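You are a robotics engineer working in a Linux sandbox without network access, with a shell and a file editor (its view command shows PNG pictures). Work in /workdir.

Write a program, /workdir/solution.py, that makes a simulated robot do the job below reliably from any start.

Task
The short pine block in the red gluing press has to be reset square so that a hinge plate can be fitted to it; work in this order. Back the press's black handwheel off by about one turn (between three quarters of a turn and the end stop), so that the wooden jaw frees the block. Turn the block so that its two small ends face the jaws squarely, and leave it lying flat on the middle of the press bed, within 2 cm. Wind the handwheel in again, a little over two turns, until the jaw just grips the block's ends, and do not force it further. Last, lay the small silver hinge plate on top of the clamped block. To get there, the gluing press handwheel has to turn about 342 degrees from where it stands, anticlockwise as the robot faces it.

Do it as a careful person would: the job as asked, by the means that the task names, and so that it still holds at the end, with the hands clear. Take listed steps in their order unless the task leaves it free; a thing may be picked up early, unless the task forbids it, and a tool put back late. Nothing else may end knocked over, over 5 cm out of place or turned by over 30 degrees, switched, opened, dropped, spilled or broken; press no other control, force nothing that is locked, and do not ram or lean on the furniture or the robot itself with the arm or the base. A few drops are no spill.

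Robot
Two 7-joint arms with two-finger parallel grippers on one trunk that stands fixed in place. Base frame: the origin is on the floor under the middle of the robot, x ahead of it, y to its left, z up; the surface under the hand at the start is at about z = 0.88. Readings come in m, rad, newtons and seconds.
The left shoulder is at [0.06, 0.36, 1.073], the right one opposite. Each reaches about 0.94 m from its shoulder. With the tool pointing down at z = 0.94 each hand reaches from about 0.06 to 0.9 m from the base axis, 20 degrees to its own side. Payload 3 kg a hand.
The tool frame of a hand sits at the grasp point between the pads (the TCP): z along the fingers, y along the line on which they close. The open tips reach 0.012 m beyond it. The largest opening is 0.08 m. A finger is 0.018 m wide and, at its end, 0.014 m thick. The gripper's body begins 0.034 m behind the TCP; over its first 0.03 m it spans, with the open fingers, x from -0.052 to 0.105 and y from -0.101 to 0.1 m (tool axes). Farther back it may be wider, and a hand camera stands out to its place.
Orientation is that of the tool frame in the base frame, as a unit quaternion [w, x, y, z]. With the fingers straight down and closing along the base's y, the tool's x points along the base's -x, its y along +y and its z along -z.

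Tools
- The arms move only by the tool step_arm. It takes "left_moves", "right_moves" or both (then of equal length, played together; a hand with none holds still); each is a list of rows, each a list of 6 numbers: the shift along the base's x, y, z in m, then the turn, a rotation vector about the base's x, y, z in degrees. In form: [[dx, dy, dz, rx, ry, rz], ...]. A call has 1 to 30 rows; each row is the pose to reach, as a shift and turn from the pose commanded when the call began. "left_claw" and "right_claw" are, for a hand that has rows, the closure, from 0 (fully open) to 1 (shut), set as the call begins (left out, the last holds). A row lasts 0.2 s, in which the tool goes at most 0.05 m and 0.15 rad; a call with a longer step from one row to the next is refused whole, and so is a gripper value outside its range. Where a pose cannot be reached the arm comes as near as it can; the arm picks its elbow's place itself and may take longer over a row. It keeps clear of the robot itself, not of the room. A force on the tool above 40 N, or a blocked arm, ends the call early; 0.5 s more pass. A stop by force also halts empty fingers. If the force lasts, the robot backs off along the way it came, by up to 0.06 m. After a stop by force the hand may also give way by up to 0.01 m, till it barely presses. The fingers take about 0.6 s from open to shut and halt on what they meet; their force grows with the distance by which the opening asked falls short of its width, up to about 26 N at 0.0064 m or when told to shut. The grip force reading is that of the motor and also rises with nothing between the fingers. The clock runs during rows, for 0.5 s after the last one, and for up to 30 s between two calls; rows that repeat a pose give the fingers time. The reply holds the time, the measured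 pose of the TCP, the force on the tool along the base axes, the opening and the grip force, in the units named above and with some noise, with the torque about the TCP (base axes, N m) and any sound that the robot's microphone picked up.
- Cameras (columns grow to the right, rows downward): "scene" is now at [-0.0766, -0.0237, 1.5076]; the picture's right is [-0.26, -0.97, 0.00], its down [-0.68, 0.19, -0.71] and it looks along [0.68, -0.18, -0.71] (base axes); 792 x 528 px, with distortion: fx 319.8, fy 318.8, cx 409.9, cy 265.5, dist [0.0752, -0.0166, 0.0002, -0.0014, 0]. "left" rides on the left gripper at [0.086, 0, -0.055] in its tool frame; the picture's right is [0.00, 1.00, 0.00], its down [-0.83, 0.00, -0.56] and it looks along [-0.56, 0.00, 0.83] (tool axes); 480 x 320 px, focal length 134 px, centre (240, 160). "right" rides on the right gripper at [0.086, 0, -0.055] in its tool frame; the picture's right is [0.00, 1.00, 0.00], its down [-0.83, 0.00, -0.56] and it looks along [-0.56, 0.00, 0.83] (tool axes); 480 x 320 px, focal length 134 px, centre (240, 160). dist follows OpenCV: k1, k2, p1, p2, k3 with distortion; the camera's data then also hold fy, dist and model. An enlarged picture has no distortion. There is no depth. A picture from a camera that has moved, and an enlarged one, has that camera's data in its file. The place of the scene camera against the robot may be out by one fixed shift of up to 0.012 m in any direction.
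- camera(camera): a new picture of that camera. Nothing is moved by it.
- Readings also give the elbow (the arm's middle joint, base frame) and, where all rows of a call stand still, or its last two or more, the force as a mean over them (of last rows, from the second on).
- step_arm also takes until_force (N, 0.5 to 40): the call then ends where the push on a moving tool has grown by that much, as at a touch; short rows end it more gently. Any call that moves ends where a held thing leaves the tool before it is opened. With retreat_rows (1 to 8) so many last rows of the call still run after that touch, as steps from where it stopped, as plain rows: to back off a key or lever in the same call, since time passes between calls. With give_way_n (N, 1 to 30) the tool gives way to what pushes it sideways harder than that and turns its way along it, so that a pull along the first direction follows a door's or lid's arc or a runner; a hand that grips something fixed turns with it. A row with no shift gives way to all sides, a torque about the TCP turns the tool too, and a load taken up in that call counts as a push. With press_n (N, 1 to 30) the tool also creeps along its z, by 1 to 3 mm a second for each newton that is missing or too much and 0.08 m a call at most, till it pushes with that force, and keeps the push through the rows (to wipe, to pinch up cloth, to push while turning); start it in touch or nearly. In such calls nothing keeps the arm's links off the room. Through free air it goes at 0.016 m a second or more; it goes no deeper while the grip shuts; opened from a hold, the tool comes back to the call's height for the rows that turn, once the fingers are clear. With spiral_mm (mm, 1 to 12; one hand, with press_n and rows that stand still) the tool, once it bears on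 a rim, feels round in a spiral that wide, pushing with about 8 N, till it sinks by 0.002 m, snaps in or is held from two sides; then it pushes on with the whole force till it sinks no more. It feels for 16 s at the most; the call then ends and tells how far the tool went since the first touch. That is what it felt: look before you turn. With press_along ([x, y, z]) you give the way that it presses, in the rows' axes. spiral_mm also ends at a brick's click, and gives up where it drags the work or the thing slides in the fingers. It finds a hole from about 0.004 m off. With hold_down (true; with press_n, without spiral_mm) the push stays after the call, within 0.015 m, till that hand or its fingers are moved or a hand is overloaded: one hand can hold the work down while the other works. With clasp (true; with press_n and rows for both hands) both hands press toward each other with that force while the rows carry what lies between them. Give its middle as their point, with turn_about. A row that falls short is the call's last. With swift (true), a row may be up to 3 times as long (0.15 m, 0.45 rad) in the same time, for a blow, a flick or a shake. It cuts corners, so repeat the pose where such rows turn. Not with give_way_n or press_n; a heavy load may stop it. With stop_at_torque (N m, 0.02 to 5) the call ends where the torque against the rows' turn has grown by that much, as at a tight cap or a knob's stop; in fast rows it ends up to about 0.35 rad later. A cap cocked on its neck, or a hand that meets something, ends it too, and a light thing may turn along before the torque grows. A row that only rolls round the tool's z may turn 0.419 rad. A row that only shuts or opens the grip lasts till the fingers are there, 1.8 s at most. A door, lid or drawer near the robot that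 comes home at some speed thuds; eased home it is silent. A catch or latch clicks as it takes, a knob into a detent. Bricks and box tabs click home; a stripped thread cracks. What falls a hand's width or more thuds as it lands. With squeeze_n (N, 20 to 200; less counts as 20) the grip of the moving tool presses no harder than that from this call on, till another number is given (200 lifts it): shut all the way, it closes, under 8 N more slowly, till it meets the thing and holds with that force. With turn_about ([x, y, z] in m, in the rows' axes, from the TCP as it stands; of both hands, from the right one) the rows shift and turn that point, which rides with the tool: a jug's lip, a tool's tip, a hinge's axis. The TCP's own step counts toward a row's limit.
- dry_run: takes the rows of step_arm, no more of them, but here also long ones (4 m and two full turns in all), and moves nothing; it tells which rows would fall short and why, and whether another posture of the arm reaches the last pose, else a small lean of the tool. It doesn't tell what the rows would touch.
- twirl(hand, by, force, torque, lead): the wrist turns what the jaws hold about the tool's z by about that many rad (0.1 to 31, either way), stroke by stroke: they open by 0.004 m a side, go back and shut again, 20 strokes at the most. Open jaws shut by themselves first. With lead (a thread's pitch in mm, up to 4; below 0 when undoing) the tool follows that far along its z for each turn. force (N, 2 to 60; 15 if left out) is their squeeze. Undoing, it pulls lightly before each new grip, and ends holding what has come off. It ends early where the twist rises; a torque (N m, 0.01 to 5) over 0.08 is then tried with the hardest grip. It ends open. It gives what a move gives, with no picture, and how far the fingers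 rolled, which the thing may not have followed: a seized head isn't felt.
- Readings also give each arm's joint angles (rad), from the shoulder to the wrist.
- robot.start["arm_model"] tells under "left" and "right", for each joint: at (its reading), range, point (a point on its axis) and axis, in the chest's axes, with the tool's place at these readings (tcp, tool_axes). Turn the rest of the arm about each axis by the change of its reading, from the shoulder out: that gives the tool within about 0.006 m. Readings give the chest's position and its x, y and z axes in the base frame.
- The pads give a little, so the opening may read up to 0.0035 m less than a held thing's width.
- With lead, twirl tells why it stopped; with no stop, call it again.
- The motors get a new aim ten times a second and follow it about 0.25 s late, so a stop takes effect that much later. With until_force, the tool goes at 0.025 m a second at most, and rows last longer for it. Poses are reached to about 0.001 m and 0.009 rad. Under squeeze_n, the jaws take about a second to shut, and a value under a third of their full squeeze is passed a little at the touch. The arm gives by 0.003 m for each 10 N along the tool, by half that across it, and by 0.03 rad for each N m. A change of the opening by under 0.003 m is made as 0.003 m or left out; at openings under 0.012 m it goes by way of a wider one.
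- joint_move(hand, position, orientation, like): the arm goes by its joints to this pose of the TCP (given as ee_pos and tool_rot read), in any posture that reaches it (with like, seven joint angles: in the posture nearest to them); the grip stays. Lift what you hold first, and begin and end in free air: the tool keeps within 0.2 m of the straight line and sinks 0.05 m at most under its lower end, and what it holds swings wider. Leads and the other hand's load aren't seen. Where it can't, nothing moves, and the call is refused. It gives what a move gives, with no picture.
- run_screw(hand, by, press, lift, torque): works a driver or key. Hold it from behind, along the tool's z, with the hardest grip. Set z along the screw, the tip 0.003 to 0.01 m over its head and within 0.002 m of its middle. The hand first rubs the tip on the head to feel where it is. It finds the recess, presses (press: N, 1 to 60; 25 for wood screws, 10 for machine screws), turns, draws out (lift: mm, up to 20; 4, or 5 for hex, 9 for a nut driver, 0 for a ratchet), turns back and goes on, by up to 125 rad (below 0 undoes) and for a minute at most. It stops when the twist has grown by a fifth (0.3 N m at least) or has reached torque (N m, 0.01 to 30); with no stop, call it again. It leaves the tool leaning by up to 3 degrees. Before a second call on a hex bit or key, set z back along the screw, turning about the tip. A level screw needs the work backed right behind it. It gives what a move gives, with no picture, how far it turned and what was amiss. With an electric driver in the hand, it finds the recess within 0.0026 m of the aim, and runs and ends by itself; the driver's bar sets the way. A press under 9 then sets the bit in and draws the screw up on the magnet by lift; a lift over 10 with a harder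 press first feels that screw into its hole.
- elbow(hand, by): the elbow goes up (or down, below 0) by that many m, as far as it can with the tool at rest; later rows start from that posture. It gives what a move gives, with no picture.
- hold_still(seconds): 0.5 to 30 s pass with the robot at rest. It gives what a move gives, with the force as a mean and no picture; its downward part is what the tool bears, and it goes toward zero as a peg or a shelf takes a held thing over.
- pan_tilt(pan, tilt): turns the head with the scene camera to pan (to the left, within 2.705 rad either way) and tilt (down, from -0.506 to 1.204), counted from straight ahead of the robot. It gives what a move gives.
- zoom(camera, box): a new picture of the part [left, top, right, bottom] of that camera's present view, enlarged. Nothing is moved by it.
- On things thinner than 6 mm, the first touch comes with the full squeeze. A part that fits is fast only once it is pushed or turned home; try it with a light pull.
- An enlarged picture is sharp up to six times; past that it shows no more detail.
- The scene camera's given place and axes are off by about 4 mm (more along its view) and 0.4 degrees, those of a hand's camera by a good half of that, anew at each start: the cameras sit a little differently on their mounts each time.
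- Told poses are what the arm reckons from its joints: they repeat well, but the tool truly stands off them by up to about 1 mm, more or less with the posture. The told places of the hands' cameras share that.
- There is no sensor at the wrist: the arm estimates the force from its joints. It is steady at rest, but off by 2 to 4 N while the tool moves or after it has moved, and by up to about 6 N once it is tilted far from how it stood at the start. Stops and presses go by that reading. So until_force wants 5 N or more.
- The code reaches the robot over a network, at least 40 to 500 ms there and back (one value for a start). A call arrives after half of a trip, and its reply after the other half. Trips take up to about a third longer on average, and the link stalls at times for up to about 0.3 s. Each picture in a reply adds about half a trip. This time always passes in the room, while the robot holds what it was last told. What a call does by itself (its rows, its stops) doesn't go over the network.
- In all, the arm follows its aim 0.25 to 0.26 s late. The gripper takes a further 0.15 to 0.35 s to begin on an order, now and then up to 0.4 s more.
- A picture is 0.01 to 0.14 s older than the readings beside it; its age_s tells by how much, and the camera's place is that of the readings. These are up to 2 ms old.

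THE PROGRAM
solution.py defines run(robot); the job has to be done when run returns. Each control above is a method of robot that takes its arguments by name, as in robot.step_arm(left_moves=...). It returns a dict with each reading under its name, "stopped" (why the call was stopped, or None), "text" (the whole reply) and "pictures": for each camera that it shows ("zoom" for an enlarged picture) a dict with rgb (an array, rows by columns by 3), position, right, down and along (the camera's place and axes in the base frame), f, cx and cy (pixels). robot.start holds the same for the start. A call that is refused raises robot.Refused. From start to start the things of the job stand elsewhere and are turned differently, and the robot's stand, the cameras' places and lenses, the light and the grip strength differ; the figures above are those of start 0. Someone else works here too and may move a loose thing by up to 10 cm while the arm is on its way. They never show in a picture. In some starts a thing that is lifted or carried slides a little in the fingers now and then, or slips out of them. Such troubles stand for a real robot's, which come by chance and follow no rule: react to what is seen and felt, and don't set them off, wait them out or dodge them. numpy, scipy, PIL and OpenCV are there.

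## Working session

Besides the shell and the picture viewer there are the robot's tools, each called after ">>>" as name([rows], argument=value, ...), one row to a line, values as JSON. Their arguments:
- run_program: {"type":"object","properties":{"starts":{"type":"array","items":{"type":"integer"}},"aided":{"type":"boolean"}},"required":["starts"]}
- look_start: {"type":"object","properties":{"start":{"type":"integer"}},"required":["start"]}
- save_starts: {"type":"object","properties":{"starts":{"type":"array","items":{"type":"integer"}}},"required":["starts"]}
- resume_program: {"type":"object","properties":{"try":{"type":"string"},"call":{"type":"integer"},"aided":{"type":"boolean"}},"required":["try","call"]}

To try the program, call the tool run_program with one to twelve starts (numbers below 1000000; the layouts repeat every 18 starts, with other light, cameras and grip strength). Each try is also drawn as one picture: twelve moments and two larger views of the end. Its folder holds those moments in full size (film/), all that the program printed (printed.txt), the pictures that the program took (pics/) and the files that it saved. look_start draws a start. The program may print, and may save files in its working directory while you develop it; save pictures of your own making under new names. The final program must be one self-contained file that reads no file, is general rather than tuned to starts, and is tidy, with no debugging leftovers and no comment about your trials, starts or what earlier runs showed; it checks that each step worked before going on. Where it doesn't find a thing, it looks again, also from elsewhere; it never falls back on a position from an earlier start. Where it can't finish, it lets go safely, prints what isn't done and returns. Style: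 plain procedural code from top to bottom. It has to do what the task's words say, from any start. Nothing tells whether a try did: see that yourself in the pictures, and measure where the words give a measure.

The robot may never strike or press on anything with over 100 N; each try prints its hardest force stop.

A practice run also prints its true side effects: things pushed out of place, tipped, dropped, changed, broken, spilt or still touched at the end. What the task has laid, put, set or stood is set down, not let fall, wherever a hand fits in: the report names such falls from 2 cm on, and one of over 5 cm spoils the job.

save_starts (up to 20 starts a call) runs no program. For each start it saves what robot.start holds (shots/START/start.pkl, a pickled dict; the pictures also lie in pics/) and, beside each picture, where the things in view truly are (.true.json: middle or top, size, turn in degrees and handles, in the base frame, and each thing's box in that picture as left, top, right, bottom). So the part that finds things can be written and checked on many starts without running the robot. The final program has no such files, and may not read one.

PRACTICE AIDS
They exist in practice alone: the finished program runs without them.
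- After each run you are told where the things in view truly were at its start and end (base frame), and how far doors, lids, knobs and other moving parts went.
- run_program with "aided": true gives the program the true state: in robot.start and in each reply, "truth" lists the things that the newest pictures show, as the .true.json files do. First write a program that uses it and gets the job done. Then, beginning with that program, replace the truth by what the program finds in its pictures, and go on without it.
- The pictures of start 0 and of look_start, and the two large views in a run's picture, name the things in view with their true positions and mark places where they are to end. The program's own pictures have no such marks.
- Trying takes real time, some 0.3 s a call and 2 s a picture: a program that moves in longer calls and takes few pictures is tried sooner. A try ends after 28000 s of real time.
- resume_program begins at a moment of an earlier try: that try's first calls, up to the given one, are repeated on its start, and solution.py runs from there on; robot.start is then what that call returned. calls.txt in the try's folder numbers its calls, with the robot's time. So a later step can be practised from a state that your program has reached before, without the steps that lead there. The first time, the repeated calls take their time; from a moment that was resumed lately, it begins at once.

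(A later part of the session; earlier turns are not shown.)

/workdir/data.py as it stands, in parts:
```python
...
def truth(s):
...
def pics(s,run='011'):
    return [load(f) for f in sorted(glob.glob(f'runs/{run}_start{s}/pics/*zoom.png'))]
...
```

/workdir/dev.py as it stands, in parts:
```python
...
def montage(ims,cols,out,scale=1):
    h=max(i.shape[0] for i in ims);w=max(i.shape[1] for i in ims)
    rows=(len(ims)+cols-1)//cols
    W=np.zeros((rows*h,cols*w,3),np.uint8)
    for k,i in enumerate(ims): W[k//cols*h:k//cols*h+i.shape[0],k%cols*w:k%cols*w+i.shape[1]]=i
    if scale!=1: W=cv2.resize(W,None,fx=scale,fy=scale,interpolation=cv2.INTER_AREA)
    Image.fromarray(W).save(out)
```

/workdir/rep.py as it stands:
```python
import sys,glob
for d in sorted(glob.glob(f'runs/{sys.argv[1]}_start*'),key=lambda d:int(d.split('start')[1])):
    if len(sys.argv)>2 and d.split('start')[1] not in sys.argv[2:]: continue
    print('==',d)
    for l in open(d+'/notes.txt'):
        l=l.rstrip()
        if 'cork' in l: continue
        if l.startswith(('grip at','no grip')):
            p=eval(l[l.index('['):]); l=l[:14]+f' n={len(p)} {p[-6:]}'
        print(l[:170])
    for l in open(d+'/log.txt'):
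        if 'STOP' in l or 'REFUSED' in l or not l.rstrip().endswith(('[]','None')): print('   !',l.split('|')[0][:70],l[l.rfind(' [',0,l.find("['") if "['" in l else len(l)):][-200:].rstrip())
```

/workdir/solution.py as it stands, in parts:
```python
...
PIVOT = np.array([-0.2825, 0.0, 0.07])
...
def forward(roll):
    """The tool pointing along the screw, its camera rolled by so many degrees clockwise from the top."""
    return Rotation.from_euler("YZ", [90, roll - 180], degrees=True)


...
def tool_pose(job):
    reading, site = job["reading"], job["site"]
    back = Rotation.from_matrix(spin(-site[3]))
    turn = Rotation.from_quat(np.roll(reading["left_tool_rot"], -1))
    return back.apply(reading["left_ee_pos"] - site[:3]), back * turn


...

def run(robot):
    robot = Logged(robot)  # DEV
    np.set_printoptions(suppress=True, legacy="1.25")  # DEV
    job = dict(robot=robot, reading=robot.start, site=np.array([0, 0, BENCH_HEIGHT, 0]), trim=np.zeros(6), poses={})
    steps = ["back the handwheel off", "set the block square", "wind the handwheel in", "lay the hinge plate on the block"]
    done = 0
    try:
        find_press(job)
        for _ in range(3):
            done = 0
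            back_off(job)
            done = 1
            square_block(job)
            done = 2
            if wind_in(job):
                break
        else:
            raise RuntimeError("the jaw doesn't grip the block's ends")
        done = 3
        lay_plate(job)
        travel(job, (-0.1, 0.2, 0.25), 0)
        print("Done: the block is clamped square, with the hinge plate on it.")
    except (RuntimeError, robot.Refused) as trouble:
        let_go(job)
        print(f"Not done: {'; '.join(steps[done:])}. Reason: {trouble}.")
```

>>> run_program(starts=[4,6,7,11,15,16])

```text
start 4: the program ran to its end; ended at 53 s after 29 calls; force stops 0; side effects: none; picture: runs/015_start4/film.png
truly, at the start (base frame, m): gluing press handwheel middle [0.228, -0.057, 0.952], turned to 432.0 degrees (shut 0.0, open 1080.0); pine offcut middle [0.518, -0.005, 0.916], turned 26.0 degrees; gluing press bed top [0.513, -0.05, 0.9], turned -90.0 degrees; hinge plate middle [0.424, 0.081, 0.885], turned -118.0 degrees; compressor switch middle [0.698, 0.1, 1.08], turned to -7.0 degrees (shut -7.0, open 7.0); front right screw middle [0.42, 0.289, 0.982], turned to 0.0 degrees (shut 0.0, open 1800.0); compressor regulator middle [0.69, 0.055, 1.13], turned to -0.0 degrees (shut 0.0, open 180.0); compressor drain valve middle [0.665, 0.203, 0.935], turned to -0.0 degrees (shut 0.0, open 90.0); cork sanding block middle [0.405, 0.2, 0.896], turned 8.0 degrees; thin packers drawer middle [0.795, 0.219, 1.226], slid to 0.0 (shut 0.0, open 0.13); compressor relief pull middle [0.662, -0.02, 1.01], slid to -0.0 (shut 0.0, open 0.008); thick packers drawer middle [0.795, 0.083, 1.226], slid to -0.0 (shut 0.0, open 0.13); brown plugs drawer middle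 [0.795, 0.219, 1.307], slid to 0.0 (shut 0.0, open 0.13); coach screws drawer middle [0.795, 0.083, 1.307], slid to 0.0 (shut 0.0, open 0.13); odd fixings drawer middle [0.795, -0.053, 1.226], slid to 0.0 (shut 0.0, open 0.13); gluing press jaw middle [0.453, -0.05, 0.922], slid to 0.012 (shut 0.0, open 0.03)
truly, at the end (base frame, m): gluing press handwheel middle [0.228, -0.057, 0.952], turned to 432.0 degrees (shut 0.0, open 1080.0); pine offcut middle [0.518, -0.005, 0.916], turned 26.0 degrees; gluing press bed top [0.513, -0.05, 0.9], turned -90.0 degrees; hinge plate middle [0.424, 0.081, 0.885], turned -118.0 degrees; air clamp ram middle [0.4, -0.74, 0.968], slid to -0.0 (shut 0.0, open 0.045); gluing press jaw middle [0.453, -0.05, 0.922], slid to 0.012 (shut 0.0, open 0.03); cork sanding block middle [0.405, 0.2, 0.896], turned 8.0 degrees; glue brush middle [0.358, -0.512, 0.887], turned 80.0 degrees; air clamp valve middle [0.397, -0.835, 0.943], turned to 0.0 degrees (shut 0.0, open 90.0); glue pot switch middle [0.546, -0.468, 0.906], turned to -7.0 degrees (shut -7.0, open 7.0); front right screw middle [0.42, 0.289, 0.982], turned to 0.0 degrees (shut 0.0, open 1800.0); front right screw thread middle [0.42, 0.289, 0.962], slid to 0.0 (shut 0.0, open 0.015); battery charger middle [0.6, -0.75, 0.902], turned -90.0 degrees
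truly, parts that move: gluing press handwheel turns from 0 (shut) to 1080 (open) degrees: 432 at the start, 432 to 432 on the way, 432 at the end; compressor switch turns from -7 (shut) to 7 (open) degrees: -7 at the start, -7 to -7 on the way, -7 at the end; front right screw turns from 0 (shut) to 1800 (open) degrees: 0 at the start, 0 to 0 on the way, 0 at the end; compressor regulator turns from 0 (shut) to 180 (open) degrees: -0 at the start, -0 to -0 on the way, -0 at the end; compressor drain valve turns from 0 (shut) to 90 (open) degrees: -0 at the start, -0 to -0 on the way, -0 at the end; thin packers drawer slides from 0 (shut) to 130 (open) mm: 0 at the start, 0 to 0 on the way, 0 at the end; compressor relief pull slides from 0 (shut) to 8 (open) mm: -0 at the start, -0 to -0 on the way, -0 at the end; thick packers drawer slides from 0 (shut) to 130 (open) mm: -0 at the start, -0 to -0 on the way, -0 at the end
Not done: back the handwheel off; set the block square; wind the handwheel in; lay the hinge plate on the block. Reason: the crank handle is not to be seen.

start 6: the program ran to its end; ended at 484 s after 197 calls; force stops 0; side effects: none; picture: runs/015_start6/film.png
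truly, at the start (base frame, m): gluing press handwheel middle [0.278, -0.107, 0.952], turned to 432.0 degrees (shut 0.0, open 1080.0); pine offcut middle [0.568, -0.055, 0.916], turned 26.0 degrees; gluing press bed top [0.563, -0.1, 0.9], turned -90.0 degrees; hinge plate middle [0.461, -0.208, 0.885], turned -70.0 degrees; cork sanding block middle [0.39, 0.032, 0.896], turned 8.0 degrees; gluing press jaw middle [0.503, -0.1, 0.922], slid to 0.012 (shut 0.0, open 0.03); glue brush middle [0.408, -0.562, 0.887], turned 80.0 degrees; glue pot switch middle [0.596, -0.518, 0.906], turned to -7.0 degrees (shut -7.0, open 7.0); compressor regulator middle [0.74, 0.005, 1.13], turned to -0.0 degrees (shut 0.0, open 180.0); compressor switch middle [0.748, 0.05, 1.08], turned to -7.0 degrees (shut -7.0, open 7.0); compressor relief pull middle [0.712, -0.07, 1.01], slid to -0.0 (shut 0.0, open 0.008)
truly, at the end (base frame, m): gluing press handwheel middle [0.278, -0.098, 0.943], turned to 912.9 degrees (shut 0.0, open 1080.0); pine offcut middle [0.575, -0.101, 0.916], turned 0.0 degrees; gluing press bed top [0.563, -0.1, 0.9], turned -90.0 degrees; hinge plate middle [0.559, -0.215, 0.893], turned -73.0 degrees; gluing press jaw middle [0.516, -0.1, 0.922], slid to 0.0254 (shut 0.0, open 0.03); compressor relief pull middle [0.712, -0.07, 1.01], slid to -0.0 (shut 0.0, open 0.008); compressor regulator middle [0.74, 0.005, 1.13], turned to -0.0 degrees (shut 0.0, open 180.0); compressor fan middle [0.825, -0.096, 1.12], turned to 0.0 degrees (shut 0.0, open 360.0); cork sanding block middle [0.39, 0.032, 0.896], turned 8.0 degrees; glue pot switch middle [0.596, -0.518, 0.906], turned to -7.0 degrees (shut -7.0, open 7.0); air clamp ram middle [0.45, -0.79, 0.968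], slid to -0.0 (shut 0.0, open 0.045); glue pot cord middle [0.855, -0.331, 0.916]; glue brush middle [0.408, -0.562, 0.887], turned 80.0 degrees; odd fixings drawer middle [0.845, -0.103, 1.226], slid to 0.0 (shut 0.0, open 0.13); compressor drain valve middle [0.715, 0.153, 0.935], turned to -0.0 degrees (shut 0.0, open 90.0); air clamp valve middle [0.447, -0.885, 0.943], turned to 0.0 degrees (shut 0.0, open 90.0)
truly, parts that move: gluing press handwheel turns from 0 (shut) to 1080 (open) degrees: 432 at the start, 90.6 to 912.9 on the way, 912.9 at the end; gluing press jaw slides from 0 (shut) to 30 (open) mm: 12 at the start, 2.5 to 25.4 on the way, 25.4 at the end; glue pot switch turns from -7 (shut) to 7 (open) degrees: -7 at the start, -7 to -7 on the way, -7 at the end; compressor regulator turns from 0 (shut) to 180 (open) degrees: -0 at the start, -0 to -0 on the way, -0 at the end; compressor switch turns from -7 (shut) to 7 (open) degrees: -7 at the start, -7 to -7 on the way, -7 at the end; compressor relief pull slides from 0 (shut) to 8 (open) mm: -0 at the start, -0 to -0 on the way, -0 at the end; air clamp ram slides from 0 (shut) to 45 (open) mm: -0 at the start, -0 to -0 on the way, -0 at the end; air clamp valve turns from 0 (shut) to 90 (open) degrees: 0 at the start, 0 to 0 on the way, 0 at the end
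Not done: lay the hinge plate on the block. Reason: the hinge plate is nowhere to be seen.

start 7: the program ran to its end; ended at 393 s after 179 calls; force stops 1, the hardest at 54 N; side effects: none; picture: runs/015_start7/film.png
truly, at the start (base frame, m): gluing press handwheel middle [0.278, -0.057, 0.952], turned to 432.0 degrees (shut 0.0, open 1080.0); pine offcut middle [0.568, -0.005, 0.916], turned 26.0 degrees; gluing press bed top [0.563, -0.05, 0.9], turned -90.0 degrees; hinge plate middle [0.694, 0.151, 0.885], turned 142.0 degrees; front right screw middle [0.47, 0.289, 0.982], turned to 0.0 degrees (shut 0.0, open 1800.0); cork sanding block middle [0.503, 0.2, 0.896], turned 8.0 degrees; compressor switch middle [0.748, 0.1, 1.08], turned to -7.0 degrees (shut -7.0, open 7.0); compressor drain valve middle [0.715, 0.203, 0.935], turned to -0.0 degrees (shut 0.0, open 90.0); compressor regulator middle [0.74, 0.055, 1.13], turned to -0.0 degrees (shut 0.0, open 180.0); thin packers drawer middle [0.845, 0.219, 1.226], slid to 0.0 (shut 0.0, open 0.13); gluing press jaw middle [0.503, -0.05, 0.922], slid to 0.012 (shut 0.0, open 0.03); compressor relief pull middle [0.712, -0.02, 1.01], slid to -0.0 (shut 0.0, open 0.008); brown plugs drawer middle [0.845, 0.219, 1.307], slid to 0.0 (shut 0.0, open 0.13); compressor fan middle [0.825, -0.046, 1.12], turned to 0.0 degrees (shut 0.0, open 360.0); thick packers drawer middle [0.845, 0.083, 1.226], slid to -0.0 (shut 0.0, open 0.13); odd fixings drawer middle [0.845, -0.053, 1.226], slid to 0.0 (shut 0.0, open 0.13)
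truly, at the end (base frame, m): gluing press handwheel middle [0.278, -0.049, 0.943], turned to 911.8 degrees (shut 0.0, open 1080.0); pine offcut middle [0.575, -0.067, 0.918], turned 0.0 degrees; gluing press bed top [0.563, -0.05, 0.9], turned -90.0 degrees; hinge plate middle [0.559, -0.003, 0.905], turned 178.0 degrees; compressor relief pull middle [0.712, -0.02, 1.01], slid to -0.0 (shut 0.0, open 0.008); compressor regulator middle [0.74, 0.055, 1.13], turned to -0.0 degrees (shut 0.0, open 180.0); gluing press jaw middle [0.516, -0.05, 0.922], slid to 0.0253 (shut 0.0, open 0.03); compressor switch middle [0.748, 0.1, 1.08], turned to -7.0 degrees (shut -7.0, open 7.0); compressor fan middle [0.825, -0.046, 1.12], turned to 0.0 degrees (shut 0.0, open 360.0); air clamp ram middle [0.45, -0.74, 0.968], slid to -0.0 (shut 0.0, open 0.045); cork sanding block middle [0.503, 0.2, 0.896], turned 8.0 degrees; drill bits drawer middle [0.845, -0.053, 1.307], slid to -0.0 (shut 0.0, open 0.13); compressor drain valve middle [0.715, 0.203, 0.935], turned to -0.0 degrees (shut 0.0, open 90.0); front right screw middle [0.47, 0.289, 0.982], turned to 0.0 degrees (shut 0.0, open 1800.0); coach screws drawer middle [0.845, 0.083, 1.307], slid to 0.0 (shut 0.0, open 0.13); glue brush middle [0.408, -0.512, 0.887], turned 80.0 degrees
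truly, parts that move: gluing press handwheel turns from 0 (shut) to 1080 (open) degrees: 432 at the start, 91 to 911.8 on the way, 911.8 at the end; front right screw turns from 0 (shut) to 1800 (open) degrees: 0 at the start, 0 to 0 on the way, 0 at the end; compressor switch turns from -7 (shut) to 7 (open) degrees: -7 at the start, -7 to -7 on the way, -7 at the end; compressor drain valve turns from 0 (shut) to 90 (open) degrees: -0 at the start, -0 to -0 on the way, -0 at the end; compressor regulator turns from 0 (shut) to 180 (open) degrees: -0 at the start, -0 to -0 on the way, -0 at the end; thin packers drawer slides from 0 (shut) to 130 (open) mm: 0 at the start, 0 to 0 on the way, 0 at the end; gluing press jaw slides from 0 (shut) to 30 (open) mm: 12 at the start, 2.5 to 25.3 on the way, 25.3 at the end; compressor relief pull slides from 0 (shut) to 8 (open) mm: -0 at the start, -0 to -0 on the way, -0 at the end
Not done: lay the hinge plate on the block. Reason: there is no room for the hand round the hinge plate.

start 11: the program ran to its end; ended at 61 s after 29 calls; force stops 0; side effects: none; picture: runs/015_start11/film.png
truly, at the start (base frame, m): gluing press handwheel middle [0.228, -0.057, 0.952], turned to 432.0 degrees (shut 0.0, open 1080.0); pine offcut middle [0.517, -0.105, 0.916], turned 26.0 degrees; gluing press bed top [0.513, -0.05, 0.9], turned -90.0 degrees; hinge plate middle [0.617, 0.212, 0.885], turned -126.0 degrees; glue pot switch middle [0.546, -0.468, 0.906], turned to -7.0 degrees (shut -7.0, open 7.0); compressor regulator middle [0.69, 0.055, 1.13], turned to -0.0 degrees (shut 0.0, open 180.0); compressor switch middle [0.698, 0.1, 1.08], turned to -7.0 degrees (shut -7.0, open 7.0); front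 right screw middle [0.42, 0.289, 0.982], turned to 0.0 degrees (shut 0.0, open 1800.0); front right screw thread middle [0.42, 0.289, 0.962], slid to 0.0 (shut 0.0, open 0.015); back right screw middle [0.54, 0.289, 0.967], turned to 1800.0 degrees (shut 0.0, open 1800.0); cork sanding block middle [0.467, 0.2, 0.896], turned 8.0 degrees; compressor relief pull middle [0.662, -0.02, 1.01], slid to -0.0 (shut 0.0, open 0.008); glue pot cord middle [0.805, -0.281, 0.916]; glue pot plug middle [0.863, -0.22, 1.059], turned -90.0 degrees; gluing press jaw middle [0.453, -0.05, 0.922], slid to 0.012 (shut 0.0, open 0.03); compressor drain valve middle [0.665, 0.203, 0.935], turned to -0.0 degrees (shut 0.0, open 90.0)
truly, at the end (base frame, m): gluing press handwheel middle [0.228, -0.057, 0.952], turned to 432.0 degrees (shut 0.0, open 1080.0); pine offcut middle [0.517, -0.105, 0.916], turned 26.0 degrees; gluing press bed top [0.513, -0.05, 0.9], turned -90.0 degrees; hinge plate middle [0.617, 0.212, 0.885], turned -126.0 degrees; air clamp ram middle [0.4, -0.74, 0.968], slid to -0.0 (shut 0.0, open 0.045); gluing press jaw middle [0.453, -0.05, 0.922], slid to 0.012 (shut 0.0, open 0.03); glue brush middle [0.358, -0.512, 0.887], turned 80.0 degrees; air clamp valve middle [0.397, -0.835, 0.943], turned to 0.0 degrees (shut 0.0, open 90.0); glue pot switch middle [0.546, -0.468, 0.906], turned to -7.0 degrees (shut -7.0, open 7.0); front right screw middle [0.42, 0.289, 0.982], turned to 0.0 degrees (shut 0.0, open 1800.0); front right screw thread middle [0.42, 0.289, 0.962], slid to 0.0 (shut 0.0, open 0.015); cork sanding block middle [0.467, 0.2, 0.896], turned 8.0 degrees; battery charger middle [0.6, -0.75, 0.902], turned -90.0 degrees
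truly, parts that move: gluing press handwheel turns from 0 (shut) to 1080 (open) degrees: 432 at the start, 432 to 432 on the way, 432 at the end; glue pot switch turns from -7 (shut) to 7 (open) degrees: -7 at the start, -7 to -7 on the way, -7 at the end; compressor regulator turns from 0 (shut) to 180 (open) degrees: -0 at the start, -0 to -0 on the way, -0 at the end; compressor switch turns from -7 (shut) to 7 (open) degrees: -7 at the start, -7 to -7 on the way, -7 at the end; front right screw turns from 0 (shut) to 1800 (open) degrees: 0 at the start, 0 to 0 on the way, 0 at the end; front right screw thread slides from 0 (shut) to 15 (open) mm: 0 at the start, 0 to 0 on the way, 0 at the end; back right screw turns from 0 (shut) to 1800 (open) degrees: 1800 at the start, 1800 to 1800 on the way, 1800 at the end; compressor relief pull slides from 0 (shut) to 8 (open) mm: -0 at the start, -0 to -0 on the way, -0 at the end
Not done: back the handwheel off; set the block square; wind the handwheel in; lay the hinge plate on the block. Reason: the crank handle is not to be seen.

start 15: the program ran to its end; ended at 409 s after 179 calls; force stops 0; side effects: none; picture: runs/015_start15/film.png
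truly, at the start (base frame, m): gluing press handwheel middle [0.278, -0.157, 0.952], turned to 432.0 degrees (shut 0.0, open 1080.0); pine offcut middle [0.568, -0.105, 0.916], turned 26.0 degrees; gluing press bed top [0.563, -0.15, 0.9], turned -90.0 degrees; hinge plate middle [0.651, -0.025, 0.885], turned 18.0 degrees; compressor switch middle [0.748, 0.0, 1.08], turned to -7.0 degrees (shut -7.0, open 7.0); compressor regulator middle [0.74, -0.045, 1.13], turned to -0.0 degrees (shut 0.0, open 180.0); back right screw middle [0.59, 0.189, 0.967], turned to 1800.0 degrees (shut 0.0, open 1800.0); compressor relief pull middle [0.712, -0.12, 1.01], slid to -0.0 (shut 0.0, open 0.008); front right screw middle [0.47, 0.189, 0.982], turned to 0.0 degrees (shut 0.0, open 1800.0); compressor drain valve middle [0.715, 0.103, 0.935], turned to -0.0 degrees (shut 0.0, open 90.0); front right screw thread middle [0.47, 0.189, 0.962], slid to 0.0 (shut 0.0, open 0.015); gluing press jaw middle [0.503, -0.15, 0.922], slid to 0.012 (shut 0.0, open 0.03); cork sanding block middle [0.39, 0.024, 0.896], turned 8.0 degrees; glue pot switch middle [0.596, -0.568, 0.906], turned to -7.0 degrees (shut -7.0, open 7.0); glue brush middle [0.408, -0.612, 0.887], turned 80.0 degrees; carpenter pencil middle [0.83, 0.049, 0.884], turned 70.0 degrees
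truly, at the end (base frame, m): gluing press handwheel middle [0.278, -0.148, 0.943], turned to 913.1 degrees (shut 0.0, open 1080.0); pine offcut middle [0.575, -0.15, 0.916], turned 0.0 degrees; gluing press bed top [0.563, -0.15, 0.9], turned -90.0 degrees; hinge plate middle [0.572, -0.149, 0.937], turned 45.0 degrees; front right screw middle [0.47, 0.189, 0.982], turned to 0.0 degrees (shut 0.0, open 1800.0); front right screw thread middle [0.47, 0.189, 0.962], slid to 0.0 (shut 0.0, open 0.015); cork sanding block middle [0.39, 0.024, 0.896], turned 8.0 degrees; back right screw middle [0.59, 0.189, 0.967], turned to 1800.0 degrees (shut 0.0, open 1800.0); gluing press jaw middle [0.516, -0.15, 0.922], slid to 0.0254 (shut 0.0, open 0.03); compressor regulator middle [0.74, -0.045, 1.13], turned to -0.0 degrees (shut 0.0, open 180.0); compressor switch middle [0.748, 0.0, 1.08], turned to -7.0 degrees (shut -7.0, open 7.0); compressor drain valve middle [0.715, 0.103, 0.935], turned to -0.0 degrees (shut 0.0, open 90.0); compressor relief pull middle [0.712, -0.12, 1.01], slid to -0.0 (shut 0.0, open 0.008); glue brush middle [0.408, -0.612, 0.887], turned 80.0 degrees; air clamp ram middle [0.45, -0.84, 0.968], slid to -0.0 (shut 0.0, open 0.045); thick packers drawer middle [0.845, -0.017, 1.226], slid to -0.0 (shut 0.0, open 0.13)
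truly, parts that move: gluing press handwheel turns from 0 (shut) to 1080 (open) degrees: 432 at the start, 94 to 913.1 on the way, 913.1 at the end; compressor switch turns from -7 (shut) to 7 (open) degrees: -7 at the start, -7 to -7 on the way, -7 at the end; compressor regulator turns from 0 (shut) to 180 (open) degrees: -0 at the start, -0 to -0 on the way, -0 at the end; back right screw turns from 0 (shut) to 1800 (open) degrees: 1800 at the start, 1800 to 1800 on the way, 1800 at the end; compressor relief pull slides from 0 (shut) to 8 (open) mm: -0 at the start, -0 to -0 on the way, -0 at the end; front right screw turns from 0 (shut) to 1800 (open) degrees: 0 at the start, 0 to 0 on the way, 0 at the end; compressor drain valve turns from 0 (shut) to 90 (open) degrees: -0 at the start, -0 to -0 on the way, -0 at the end; front right screw thread slides from 0 (shut) to 15 (open) mm: 0 at the start, 0 to 0 on the way, 0 at the end
Done: the block is clamped square, with the hinge plate on it.

start 16: the program ran to its end; ended at 614 s after 240 calls; force stops 0; side effects: none; picture: runs/015_start16/film.png
truly, at the start (base frame, m): gluing press handwheel middle [0.328, -0.107, 0.952], turned to 432.0 degrees (shut 0.0, open 1080.0); pine offcut middle [0.618, -0.055, 0.916], turned 26.0 degrees; gluing press bed top [0.613, -0.1, 0.9], turned -90.0 degrees; hinge plate middle [0.565, 0.009, 0.885], turned 119.0 degrees; compressor regulator middle [0.79, 0.005, 1.13], turned to -0.0 degrees (shut 0.0, open 180.0); compressor switch middle [0.798, 0.05, 1.08], turned to -7.0 degrees (shut -7.0, open 7.0); front right screw middle [0.52, 0.239, 0.982], turned to 0.0 degrees (shut 0.0, open 1800.0); cork sanding block middle [0.559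, 0.15, 0.896], turned 8.0 degrees; compressor drain valve middle [0.765, 0.153, 0.935], turned to -0.0 degrees (shut 0.0, open 90.0); compressor relief pull middle [0.762, -0.07, 1.01], slid to -0.0 (shut 0.0, open 0.008); thick packers drawer middle [0.895, 0.033, 1.226], slid to -0.0 (shut 0.0, open 0.13); gluing press jaw middle [0.553, -0.1, 0.922], slid to 0.012 (shut 0.0, open 0.03); coach screws drawer middle [0.895, 0.033, 1.307], slid to 0.0 (shut 0.0, open 0.13); steel knobs drawer middle [0.895, 0.305, 1.226], slid to 0.0 (shut 0.0, open 0.13); odd fixings drawer middle [0.895, -0.103, 1.226], slid to 0.0 (shut 0.0, open 0.13); carpenter pencil middle [0.88, 0.099, 0.884], turned 70.0 degrees
truly, at the end (base frame, m): gluing press handwheel middle [0.328, -0.098, 0.943], turned to 911.9 degrees (shut 0.0, open 1080.0); pine offcut middle [0.625, -0.099, 0.916], turned 0.0 degrees; gluing press bed top [0.613, -0.1, 0.9], turned -90.0 degrees; hinge plate middle [0.565, 0.009, 0.885], turned 119.0 degrees; gluing press jaw middle [0.566, -0.1, 0.922], slid to 0.0253 (shut 0.0, open 0.03); cork sanding block middle [0.559, 0.15, 0.896], turned 8.0 degrees; compressor relief pull middle [0.762, -0.07, 1.01], slid to -0.0 (shut 0.0, open 0.008); front right screw middle [0.52, 0.239, 0.982], turned to 0.0 degrees (shut 0.0, open 1800.0); compressor switch middle [0.798, 0.05, 1.08], turned to -7.0 degrees (shut -7.0, open 7.0); compressor regulator middle [0.79, 0.005, 1.13], turned to -0.0 degrees (shut 0.0, open 180.0); compressor drain valve middle [0.765, 0.153, 0.935], turned to -0.0 degrees (shut 0.0, open 90.0); compressor fan middle [0.875, -0.096, 1.12], turned to 0.0 degrees (shut 0.0, open 360.0); air clamp ram middle [0.5, -0.79, 0.968], slid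 to -0.0 (shut 0.0, open 0.045); glue brush middle [0.458, -0.562, 0.887], turned 80.0 degrees; carpenter pencil middle [0.88, 0.099, 0.884], turned 70.0 degrees; thick packers drawer middle [0.895, 0.033, 1.226], slid to -0.0 (shut 0.0, open 0.13)
truly, parts that move: gluing press handwheel turns from 0 (shut) to 1080 (open) degrees: 432 at the start, 91.7 to 911.9 on the way, 911.9 at the end; compressor regulator turns from 0 (shut) to 180 (open) degrees: -0 at the start, -0 to -0 on the way, -0 at the end; compressor switch turns from -7 (shut) to 7 (open) degrees: -7 at the start, -7 to -7 on the way, -7 at the end; front right screw turns from 0 (shut) to 1800 (open) degrees: 0 at the start, 0 to 0 on the way, 0 at the end; compressor drain valve turns from 0 (shut) to 90 (open) degrees: -0 at the start, -0 to -0 on the way, -0 at the end; compressor relief pull slides from 0 (shut) to 8 (open) mm: -0 at the start, -0 to -0 on the way, -0 at the end; thick packers drawer slides from 0 (shut) to 130 (open) mm: -0 at the start, -0 to -0 on the way, -0 at the end; gluing press jaw slides from 0 (shut) to 30 (open) mm: 12 at the start, 2.5 to 25.3 on the way, 25.3 at the end
Not done: lay the hinge plate on the block. Reason: the hinge plate doesn't lie on the block.
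```

```bash
cd /workdir && python rep.py 015 4 11 6 7 | cut -c1-300
```

```text
== runs/015_start4
site [ 0.5122 -0.0507  0.88    0.002 ] [ 0.0005  0.0046 -0.0027  0.0092  0.0053 -0.0052]
  jaw 0.88 [ 0.0118 -0.0006  0.      0.0016]
  handle fit 0 0.0
  handle fit 0 0.0
  handle fit 0 0.0
== runs/015_start6
site [ 0.5645 -0.101   0.88    0.0027] [-0.0018  0.0009 -0.0008  0.0037  0.0022 -0.0029]
  jaw 0.91 [ 0.0114 -0.0005  0.      0.0001]
  handle fit 75 0.9696302816901409
  jaw 0.92 [ 0.002  -0.0002  0.     -0.0004]
  locate block [0.43, 0.91] [0.0015 0.047  0.02   0.4363]
  grip 6 [0.0037 0.0453 0.0545] [26.  0.] 0.064
  locate block [0.0, 0.9] [0.0027 0.0443 0.02   0.4363]
  locate block [0.0, 0.9] [0.0034 0.0447 0.02   0.4363]
  holds 0.0432 [-0.0005 -0.0003  0.0002]
  carried True None 0.0432
  set down 0.0014 0.0432 [-1.4, 0.6, 2.3]
  locate block [0.43, 0.93] [-0.0005 -0.001   0.02    0.    ]
  jaw 0.93 [ 0.0018 -0.0002  0.      0.0006]
  handle fit 93 0.792989884733004
grip at 921.97 n=28 [8.2, 9.7, 11.0, 11.9, 13.4, 17.7]
  jaw 0.9 [ 0.0244 -0.0005  0.     -0.0082]
  locate block [0.42, 0.83] [ 0.0115 -0.001   0.02    0.    ]
  locate hinge plate [0.18, 0.11, 0.14] None
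  locate hinge plate [0.18, 0.13] None
  locate hinge plate [0.28, 0.08, 0.03, 0.08] None
  locate hinge plate [0.2, 0.34, 0.06] None
  locate hinge plate [0.53, 0.31, 0.05, 0.04] [-0.1035 -0.1085  0.     -1.1868]
  grip 34 [-0.1028 -0.1075  0.0179] [-75. -10.] 0.028
  locate hinge plate [0.55] [-0.1038 -0.1085  0.     -1.1868]
  locate hinge plate [0.47] [-0.1039 -0.1086  0.     -1.1868]
  holds 0.015 [-0.0007 -0.0002  0.0002]
  route 0.045 0.0
  carried False None 0.015
  set down 0.0335 0.015 [-1.6, 0.7, -1.9]
  locate hinge plate [0.1, 0.18, 0.04, 0.0] None
  locate hinge plate [0.11, 0.19, 0.05, 0.0] None
  locate hinge plate [0.09, 0.17] None
  locate hinge plate [0.09, 0.18, 0.05] None
  locate hinge plate [0.06, 0.18, 0.05] None
  locate hinge plate [0.0, 0.0, 0.0] None
  locate hinge plate [0.0, 0.0] None
  locate hinge plate [0.0, 0.16, 0.04, 0.0] None
   ! 176 step_arm move<feel_to<set_down<carry [0.0, 0.0, -0.0616, 0.0, 0.0,  ["stopped in row 2 (left hand): the force on the tool changed by as much as was asked; the commanded pose now lies on the row's line, as far along as the tool got"]
   ! 177 step_arm move<feel_to<set_down<carry [-0.0004, -0.0006, -0.0337, 0  ["stopped in row 1 (left hand): the force on the tool changed by as much as was asked; the commanded pose now lies on the row's line, as far along as the tool got"]
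== runs/015_start7
site [ 0.562  -0.051   0.88   -0.0014] [0.0016 0.0027 0.004  0.0102 0.0065 0.0006]
  jaw 0.9 [ 0.0118 -0.0005  0.      0.002 ]
  handle fit 73 0.9926113573991978
  jaw 0.9 [ 0.0022 -0.0008  0.      0.0029]
  locate block [0.39, 0.91] [0.0035 0.047  0.02   0.4363]
  grip 6 [0.0041 0.0448 0.0545] [26.  0.] 0.064
  locate block [0.0, 0.92] [0.0051 0.0458 0.02   0.4363]
  locate block [0.0, 0.9] [0.0047 0.0447 0.02   0.4363]
  holds 0.0435 [-0.0004 -0.     -0.0003]
  carried True None 0.0435
  set down 0.0009 0.0435 [1.3, -1.8, -1.0]
  locate block [0.39, 0.95] [-0.0025 -0.001   0.02    0.    ]
  jaw 0.9 [ 0.0022 -0.0005  0.      0.0033]
  handle fit 90 0.8595696489241224
grip at 918.78 n=33 [8.6, 9.4, 9.6, 9.8, 11.5, 14.9]
  jaw 0.9 [ 0.025  -0.0011  0.     -0.005 ]
  locate block [0.4, 0.77] [ 0.0115 -0.001   0.02    0.    ]
  locate hinge plate [0.72, 0.12, 0.08] [0.1305 0.202  0.     2.4435]
  grip 40 [0.1302 0.2014 0.0154] [ 7. 20.] 0.064
  locate hinge plate [0.66] [0.1307 0.2004 0.     2.4435]
  locate hinge plate [0.49] [0.1325 0.2013 0.     2.4435]
  holds 0.015 [ 0.0006 -0.0012  0.0045]
  route 0.045 0.0
  carried False stopped in row 24 (left hand): the force on the tool passed its limit at 54 N (the readings are from after the stop); the commanded pose is now the measur
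  set down 0.0497 0.015 [-0.3, 2.7, -0.5]
  locate hinge plate [0.06, 0.51, 0.05] [-0.0045  0.047   0.02   -3.1416]
   ! 171 step_arm move<carry<lay_plate<run [-0.1231, -0.2011, 0.0535, 0.105 ps so far: 1, the hardest at 54 N', 'stopped in row 24 (left hand): the force on the tool passed its limit at 54 N (the readings are from after the stop); the commanded pose is now the measured one']
   ! 172 step_arm move<feel_to<set_down<carry [0.0, 0.0, -0.069, 0.0, 0.0,  ps so far: 1, the hardest at 54 N', "stopped in row 1 (left hand): the force on the tool changed by as much as was asked; the commanded pose now lies on the row's line, as far along as the tool got"]
   ! 173 step_arm move<feel_to<set_down<carry [-0.0011, -0.0, -0.0498, 0.37 ps so far: 1, the hardest at 54 N', "stopped in row 1 (left hand): the force on the tool changed by as much as was asked; the commanded pose now lies on the row's line, as far along as the tool got"]
   ! 174 step_arm set_gap<set_down<carry<lay_plate [0.0, 0.0, 0.0, 0.0, 0.0  [0.503, 0.34, 0.119, 2.072, -0.501, 0.52, 1.025]  ['stops so far: 1, the hardest at 54 N']
   ! 175 step_arm move<draw_back<set_down<carry [-0.026, -0.0013, 0.0756, 0  [0.525, 0.18, 0.157, 2.089, -0.428, 0.672, 0.995]  ['stops so far: 1, the hardest at 54 N']
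   ! 176 step_arm move<travel<find<lay_plate [-0.0108, -0.0214, 0.0551, 13.  [0.372, 0.239, 0.337, 1.799, -0.089, 1.115, -0.833]  ['stops so far: 1, the hardest at 54 N']
   ! 178 step_arm set_gap<set_down<let_go<run [0.0, 0.0, 0.0, 0.0, 0.0, 0.0  [0.372, 0.239, 0.337, 1.799, -0.089, 1.115, -0.833]  ['stops so far: 1, the hardest at 54 N']
   ! 179 step_arm move<draw_back<set_down<let_go [-0.0001, 0.0001, 0.08, 0.  [0.37, 0.199, 0.344, 1.649, -0.07, 1.306, -0.845]  ['stops so far: 1, the hardest at 54 N']
== runs/015_start11
site [ 0.5135 -0.0505  0.88    0.0006] [ 0.001   0.0034  0.0008  0.0077  0.0046 -0.0023]
  jaw 0.87 [ 0.0112 -0.0001  0.      0.0017]
  handle fit 0 0.0
  handle fit 0 0.0
  handle fit 0 0.0
```

```bash
cd /workdir && sed -n '18,29p' runs/015_start4/log.txt | cut -c1-300; echo; sed -n '173,177p' runs/015_start6/log.txt | cut -c1-300; echo; sed -n '167,172p' runs/015_start7/log.txt | cut -c1-260; echo; python rep.py 015 15 16 | cut -c1-200 | grep -v -e block -e jaw | head -50
```

```text
18 step_arm move<travel<take_handle<back_off [-0.1634, 0.1992, 0.1399, 0.3818, 0.0004, 89.9495] | [0.3283, 0.1683, 1.1996] F [0.1, 0.8, 1.4] gap 0.08 0.0 q [0.408, -0.737, 0.154, 2.398, 0.096, 1.478, 0.513]  []
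19 joint_move swing_arm<take_handle<back_off<run  | [0.1739, 0.0186, 1.1199] F [-4.2, -1.7, -0.2] gap 0.08 0.0 q [1.494, -0.386, 0.374, 2.723, -1.283, 1.669, -0.785]  []
20 step_arm set_gap<take_handle<back_off<run [0.0, 0.0, 0.0, 0.0, 0.0, 0.0] | [0.1744, 0.0183, 1.1199] F [-5.0, -1.4, 0.9] gap 0.05 0.1 q [1.492, -0.384, 0.372, 2.721, -1.283, 1.667, -0.784]  []
21 step_arm move<take_handle<back_off<run [-0.0367, -0.0397, -0.0799, 0.0, -0.0, -0.0502] | [0.1538, -0.0038, 1.0758] F [-4.5, -4.0, 1.2] gap 0.05 0.0 q [1.48, -0.178, 0.431, 2.642, -1.258, 1.721, -0.648]  []
22 step_arm move<see_handle<take_handle<back_off [-0.0161, -0.0476, -0.1158, 0.0, -0.0, -0.0502] | [0.1537, -0.0044, 1.0728] F [-4.7, -1.3, 0.8] gap 0.05 0.1 q [1.478, -0.168, 0.433, 2.641, -1.26, 1.721, -0.641]  []
23 zoom zoom<look<see_handle<take_handle  | None F None gap None None q None  
24 step_arm move<see_handle<take_handle<back_off [-0.016, -0.017, -0.1128, 0.0, -0.0, -0.0502] | [0.1537, -0.0043, 1.0729] F [-4.6, -1.2, 0.8] gap 0.05 0.0 q [1.478, -0.168, 0.431, 2.641, -1.26, 1.721, -0.641]  []
25 zoom zoom<look<see_handle<take_handle  | None F None gap None None q None  
26 step_arm move<see_handle<take_handle<back_off [-0.0159, -0.0771, -0.1129, 0.0, -0.0, 0.1119] | [0.1537, -0.0044, 1.0728] F [-4.6, -1.4, 0.8] gap 0.05 0.0 q [1.478, -0.168, 0.431, 2.641, -1.26, 1.721, -0.641]  []
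27 zoom zoom<look<see_handle<take_handle  | None F None gap None None q None  
28 step_arm set_gap<let_go<run<<module> [0.0, 0.0, 0.0, 0.0, 0.0, 0.0] | [0.1537, -0.0044, 1.0728] F [-4.7, -1.3, 0.9] gap 0.05 0.0 q [1.478, -0.168, 0.431, 2.641, -1.26, 1.721, -0.641]  []
29 step_arm move<draw_back<let_go<run [-0.034, -0.0001, 0.0, 0.0, 0.0, 0.0] | [0.1537, -0.0044, 1.0728] F [-4.6, -1.3, 0.8] gap 0.05 0.0 q [1.478, -0.168, 0.431, 2.641, -1.26, 1.721, -0.641]  []

173 step_arm move<feel_to<pick_up<lay_plate [-0.0019, 0.0068, -0.0394, 0.1777, 0.0242, 0.0235] | [0.4613, -0.209, 0.8979] F [-2.4, 0.8, -0.3] gap 0.0285 0.0 q [0.719, 0.778, 0.347, 1.374, -0.319, 1.215, -0.175]  []
174 step_arm set_gap<pick_up<lay_plate<run [0.0, 0.0, 0.0, 0.0, 0.0, 0.0] | [0.4614, -0.209, 0.8981] F [-2.3, 0.9, -0.2] gap 0.015 30.7 q [0.717, 0.777, 0.347, 1.374, -0.319, 1.215, -0.175]  []
175 step_arm move<carry<lay_plate<run [0.1137, 0.0723, 0.0578, -0.2429, -0.2207, 75.0695] | [0.5585, -0.2248, 0.9416] F [-1.9, 0.1, -2.5] gap 0.015 31.3 q [0.815, 1.196, 0.251, 0.478, -0.298, 1.642, -0.38]  []
176 step_arm move<feel_to<set_down<carry [0.0, 0.0, -0.0616, 0.0, 0.0, 0.0] | [0.5589, -0.2242, 0.9137] F [-1.5, 1.0, -0.7] gap 0.015 30.8 q [0.81, 1.136, 0.192, 0.654, -0.243, 1.52, -0.372] STOP ["stopped in row 2 (left hand): the force on the tool changed by as much as was asked; the commanded pos
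177 step_arm move<feel_to<set_down<carry [-0.0004, -0.0006, -0.0337, 0.0, 0.0, 0.0] | [0.5593, -0.2257, 0.9135] F [-1.6, 0.7, -1.9] gap 0.015 31.5 q [0.815, 1.155, 0.19, 0.621, -0.241, 1.536, -0.375] STOP ["stopped in row 1 (left hand): the force on the tool changed by as much as was asked; the comm

167 step_arm move<close_in<pick_up<lay_plate [0.0153, 0.0007, -0.0371, 0.1128, 0.196, -0.0369] | [0.6805, 0.1476, 0.9336] F [1.2, -1.9, -2.0] gap 0.0637 0.0 q [0.276, 0.38, 0.061, 2.023, -0.396, 0.459, 0.787]  []
168 zoom zoom<look<close_in<pick_up  | None F None gap None None q None  
169 step_arm move<feel_to<pick_up<lay_plate [0.0149, 0.002, -0.0382, 0.009, -0.2629, 0.0508] | [0.6957, 0.149, 0.8955] F [1.0, -0.2, -1.7] gap 0.0637 0.1 q [0.284, 0.485, 0.037, 1.97, -0.419, 0.405, 0.803]  []
170 step_arm set_gap<pick_up<lay_plate<run [0.0, 0.0, 0.0, 0.0, 0.0, 0.0] | [0.696, 0.1484, 0.8999] F [0.5, -0.4, 5.0] gap 0.015 25.7 q [0.288, 0.476, 0.033, 1.974, -0.424, 0.4, 0.808]  []
171 step_arm move<carry<lay_plate<run [-0.1231, -0.2011, 0.0535, 0.1055, 0.3215, -7.2813] | [0.5792, -0.0055, 0.949] F [0.2, 2.8, -3.5] gap 0.015 25.6 q [0.515, 0.316, 0.127, 2.053, -0.496, 0.576, 1.023] STOP ['stops so far: 1, the hardest at 54 N', 'stopped i
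172 step_arm move<feel_to<set_down<carry [0.0, 0.0, -0.069, 0.0, 0.0, 0.0] | [0.5803, -0.0055, 0.9298] F [-0.3, 3.0, -1.5] gap 0.015 26.0 q [0.522, 0.353, 0.112, 2.056, -0.522, 0.532, 1.052] STOP ['stops so far: 1, the hardest at 54 N', "stopped in row 1 (left

== runs/015_start15
site [ 0.5628 -0.1498  0.88    0.0021] [ 0.0003  0.0038  0.003   0.0079  0.002  -0.0041]
  handle fit 76 0.9792880258899677
  grip 6 [0.004  0.0449 0.0545] [26.  0.] 0.064
  holds 0.0434 [0.0004 0.0004 0.    ]
  carried True None 0.0434
  set down 0.0012 0.0434 [-0.6, 1.0, 1.5]
  handle fit 97 0.7813964386129335
grip at 920.51 n=27 [10.8, 9.9, 9.7, 9.2, 12.8, 17.4]
  locate hinge plate [0.49, 0.12, 0.13] [0.087  0.127  0.     0.3491]
  grip 41 [0.0879 0.1268 0.0154] [-51.  20.] 0.056
  locate hinge plate [0.59] [0.0884 0.1243 0.     0.3491]
  locate hinge plate [0.6] [0.089  0.1228 0.     0.3491]
  grip 63 [0.0892 0.1227 0.0159] [-57.  30.] 0.055
  locate hinge plate [0.51] [0.0882 0.1232 0.     0.3491]
  locate hinge plate [0.44] [0.0893 0.1219 0.     0.3491]
  holds 0.0434 [-0.0002  0.0007  0.0004]
  route 0.045 -30.0
  carried True None 0.0434
  set down 0.0014 0.0434 [0.9, 0.4, 5.2]
  locate hinge plate [0.06, 0.24, 0.51] [0.0079 0.0021 0.052  0.7679]
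== runs/015_start16
site [ 0.6143 -0.0995  0.88    0.0023] [-0.0039  0.0023  0.0011  0.0032  0.0035  0.004 ]
  handle fit 75 0.9859783301465902
  grip 6 [0.0036 0.0448 0.0545] [27.  0.] 0.064
  holds 0.0435 [0.0001 0.0002 0.0005]
  carried True None 0.0435
  set down 0.0012 0.0435 [1.5, -0.1, 2.5]
  handle fit 94 0.7914932963476653
grip at 918.23 n=26 [3.8, 4.9, 6.1, 6.7, 8.1, 10.6]
  locate hinge plate [0.56, 0.12, 0.07] [-0.0495  0.1105  0.      2.0246]
  grip 32 [-0.0556  0.1217  0.0165] [-57.   0.] 0.028
  locate hinge plate [0.41] None
  locate hinge plate [0.63, 0.3, 0.05] [-0.051   0.1105  0.      2.0246]
  grip 31 [-0.0569  0.1222  0.0165] [-57.   0.] 0.028
  locate hinge plate [0.4] None
  locate hinge plate [0.62, 0.28, 0.05] [-0.051   0.1105  0.      2.0246]
  grip 29 [-0.0567  0.1225  0.0165] [-61.   0.] 0.026
  locate hinge plate [0.4] None
  locate hinge plate [0.63, 0.3, 0.05] [-0.051   0.1105  0.      2.0246]
  grip 31 [-0.0569  0.1222  0.0165] [-56.   0.] 0.028
  locate hinge plate [0.4] None
  locate hinge plate [0.62, 0.31, 0.05] [-0.051   0.109   0.      2.0246]
  grip 31 [-0.0572  0.122   0.0165] [-57.   0.] 0.028
  locate hinge plate [0.41] None
  locate hinge plate [0.63, 0.29, 0.05] [-0.051   0.1105  0.      2.0246]
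  grip 31 [-0.0569  0.1222  0.0165] [-57.   0.] 0.028
  locate hinge plate [0.4] None
  locate hinge plate [0.62, 0.29, 0.05] [-0.051   0.1105  0.      2.0246]
  grip 31 [-0.0569  0.1223  0.0165] [-56.   0.] 0.028
```

```bash
cd /workdir && cp solution.py v/sol_2.py
python - <<'E'
s=open('/workdir/v/sol_2.py').read()
s=s[:s.index('def run(robot):')]+'''
def run(robot):
    job = dict(robot=robot, reading=robot.start, site=np.array([.5125, -.05, .88, 0]), trim=np.zeros(6), poses={})
    def dry(way):
        start, facing = tool_pose(job)
        rows = [[*(p - start), *(t * facing.inv()).as_rotvec(degrees=True)] for p, t in way]
        return robot.dry_run(left_moves=np.array(rows).tolist())["text"]
    for y in (0.1, 0.05, 0, -0.05,-0.1):
        way=[(PIVOT+[-0.055,y,0.17],forward(0))]+[(PIVOT+[-0.055,y,z],forward(0)) for z in (0.13,0.1,0.07,0.04,0.0)]+[(PIVOT+[x,y,0],forward(0)) for x in (-.07,-.08,-.09,-.1)]
        print(y, dry(way)[:900])
'''
open('/workdir/solution.py','w').write(s)
E
```

```text
(no output)
```

>>> resume_program(try="015_start4", call=20)

```text
start 4: the program ran to its end; ended at 48 s after 5 calls; force stops 0; side effects: none; picture: runs/016_start4/film.png
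truly, at the start (base frame, m): gluing press handwheel middle [0.228, -0.057, 0.952], turned to 432.0 degrees (shut 0.0, open 1080.0); pine offcut middle [0.518, -0.005, 0.916], turned 26.0 degrees; gluing press bed top [0.513, -0.05, 0.9], turned -90.0 degrees; hinge plate middle [0.424, 0.081, 0.885], turned -118.0 degrees; compressor switch middle [0.698, 0.1, 1.08], turned to -7.0 degrees (shut -7.0, open 7.0); front right screw middle [0.42, 0.289, 0.982], turned to 0.0 degrees (shut 0.0, open 1800.0); compressor regulator middle [0.69, 0.055, 1.13], turned to -0.0 degrees (shut 0.0, open 180.0); compressor drain valve middle [0.665, 0.203, 0.935], turned to -0.0 degrees (shut 0.0, open 90.0); cork sanding block middle [0.405, 0.2, 0.896], turned 8.0 degrees; thin packers drawer middle [0.795, 0.219, 1.226], slid to 0.0 (shut 0.0, open 0.13); compressor relief pull middle [0.662, -0.02, 1.01], slid to -0.0 (shut 0.0, open 0.008); thick packers drawer middle [0.795, 0.083, 1.226], slid to -0.0 (shut 0.0, open 0.13); brown plugs drawer middle [0.795, 0.219, 1.307], slid to 0.0 (shut 0.0, open 0.13); coach screws drawer middle [0.795, 0.083, 1.307], slid to 0.0 (shut 0.0, open 0.13); odd fixings drawer middle [0.795, -0.053, 1.226], slid to 0.0 (shut 0.0, open 0.13); gluing press jaw middle [0.453, -0.05, 0.922], slid to 0.012 (shut 0.0, open 0.03)
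truly, at the end (base frame, m): gluing press handwheel middle [0.228, -0.057, 0.952], turned to 432.0 degrees (shut 0.0, open 1080.0); pine offcut middle [0.518, -0.005, 0.916], turned 26.0 degrees; gluing press bed top [0.513, -0.05, 0.9], turned -90.0 degrees; hinge plate middle [0.424, 0.081, 0.885], turned -118.0 degrees; air clamp ram middle [0.4, -0.74, 0.968], slid to -0.0 (shut 0.0, open 0.045); gluing press jaw middle [0.453, -0.05, 0.922], slid to 0.012 (shut 0.0, open 0.03); cork sanding block middle [0.405, 0.2, 0.896], turned 8.0 degrees; glue brush middle [0.358, -0.512, 0.887], turned 80.0 degrees; air clamp valve middle [0.397, -0.835, 0.943], turned to 0.0 degrees (shut 0.0, open 90.0); glue pot switch middle [0.546, -0.468, 0.906], turned to -7.0 degrees (shut -7.0, open 7.0); front right screw middle [0.42, 0.289, 0.982], turned to 0.0 degrees (shut 0.0, open 1800.0); battery charger middle [0.6, -0.75, 0.902], turned -90.0 degrees
truly, parts that move: gluing press handwheel turns from 0 (shut) to 1080 (open) degrees: 432 at the start, 432 to 432 on the way, 432 at the end; compressor switch turns from -7 (shut) to 7 (open) degrees: -7 at the start, -7 to -7 on the way, -7 at the end; front right screw turns from 0 (shut) to 1800 (open) degrees: 0 at the start, 0 to 0 on the way, 0 at the end; compressor regulator turns from 0 (shut) to 180 (open) degrees: -0 at the start, -0 to -0 on the way, -0 at the end; compressor drain valve turns from 0 (shut) to 90 (open) degrees: -0 at the start, -0 to -0 on the way, -0 at the end; thin packers drawer slides from 0 (shut) to 130 (open) mm: 0 at the start, 0 to 0 on the way, 0 at the end; compressor relief pull slides from 0 (shut) to 8 (open) mm: -0 at the start, -0 to -0 on the way, -0 at the end; thick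 packers drawer slides from 0 (shut) to 130 (open) mm: -0 at the start, -0 to -0 on the way, -0 at the end
0.1 left hand would fall short: row 10 (row 10: the arm would meet the robot's body; short by 0.009 m and 0.0 rad; no clear posture reaches the last pose from here; it does with the tool turned by [0.0, -0.192, -0.192] rad about the base axes)
0.05 left hand would fall short: row 8, 9, 10 (row 8: the arm would meet the robot's body; short by 0.005 m and 0.0 rad; no clear posture reaches the last pose from here; it does with the tool turned by [0.0, -0.192, -0.192] rad about the base axes)
0 left hand would fall short: row 9, 10 (row 9: the arm would meet the robot's body; short by 0.005 m and 0.0 rad; no clear posture reaches the last pose from here; it does with the tool turned by [0.0, 0.192, 0.192] rad about the base axes)
-0.05 every row is in reach
-0.1 left hand would fall short: row 1 (row 1: the arm would meet the other arm; short by 0.008 m and 0.0 rad; another posture of the arm reaches the last pose)
```

```bash
cd /workdir && cp v/sol_2.py solution.py && cat > t9.py <<'E'
from data import *
a=pics(16,'015');b=pics(7,'015');c=pics(6,'015');d=pics(15,'015')
montage([cv2.resize(p['rgb'],(450,300)) for p in (a[-2],a[-1],b[-3],b[-2],b[-1],c[-11],c[-10],c[-9],d[-2])],3,'v/a.png')
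for s in range(18): print(s,truth(s)[0][:2]-[.2825,0],truth(s)[1]['plate'][:2].round(3).tolist(),truth(s)[1]['cork'][:2].round(3).tolist())
E
python t9.py
```

```text
0 [ 0.28 -0.1 ] [-0.002, 0.134] [-0.055, 0.25]
1 [ 0.33 -0.1 ] [0.046, 0.187] [-0.173, 0.192]
2 [ 0.33 -0.1 ] [-0.012, 0.228] [-0.173, 0.2]
3 [ 0.33 -0.05] [0.079, 0.145] [-0.173, 0.162]
4 [ 0.23 -0.05] [-0.088, 0.131] [-0.107, 0.25]
5 [ 0.28 -0.1 ] [0.042, 0.178] [-0.094, 0.25]
6 [ 0.28 -0.1 ] [-0.101, -0.108] [-0.172, 0.132]
7 [ 0.28 -0.05] [0.131, 0.201] [-0.06, 0.25]
8 [ 0.33 -0.1 ] [-0.225, 0.125] [-0.173, 0.216]
9 [ 0.28 -0.1 ] [-0.186, 0.165] [-0.097, 0.25]
10 [ 0.23 -0.1 ] [0.092, 0.194] [-0.172, 0.129]
11 [ 0.23 -0.05] [0.105, 0.262] [-0.045, 0.25]
12 [ 0.28 -0.05] [0.042, 0.178] [-0.172, 0.136]
13 [ 0.23 -0.1 ] [0.119, 0.199] [-0.14, 0.25]
14 [ 0.33 -0.05] [0.073, 0.178] [-0.138, 0.25]
15 [ 0.28 -0.15] [0.089, 0.125] [-0.172, 0.174]
16 [ 0.33 -0.1 ] [-0.048, 0.109] [-0.053, 0.25]
17 [ 0.28 -0.1 ] [0.112, 0.229] [-0.056, 0.25]
```

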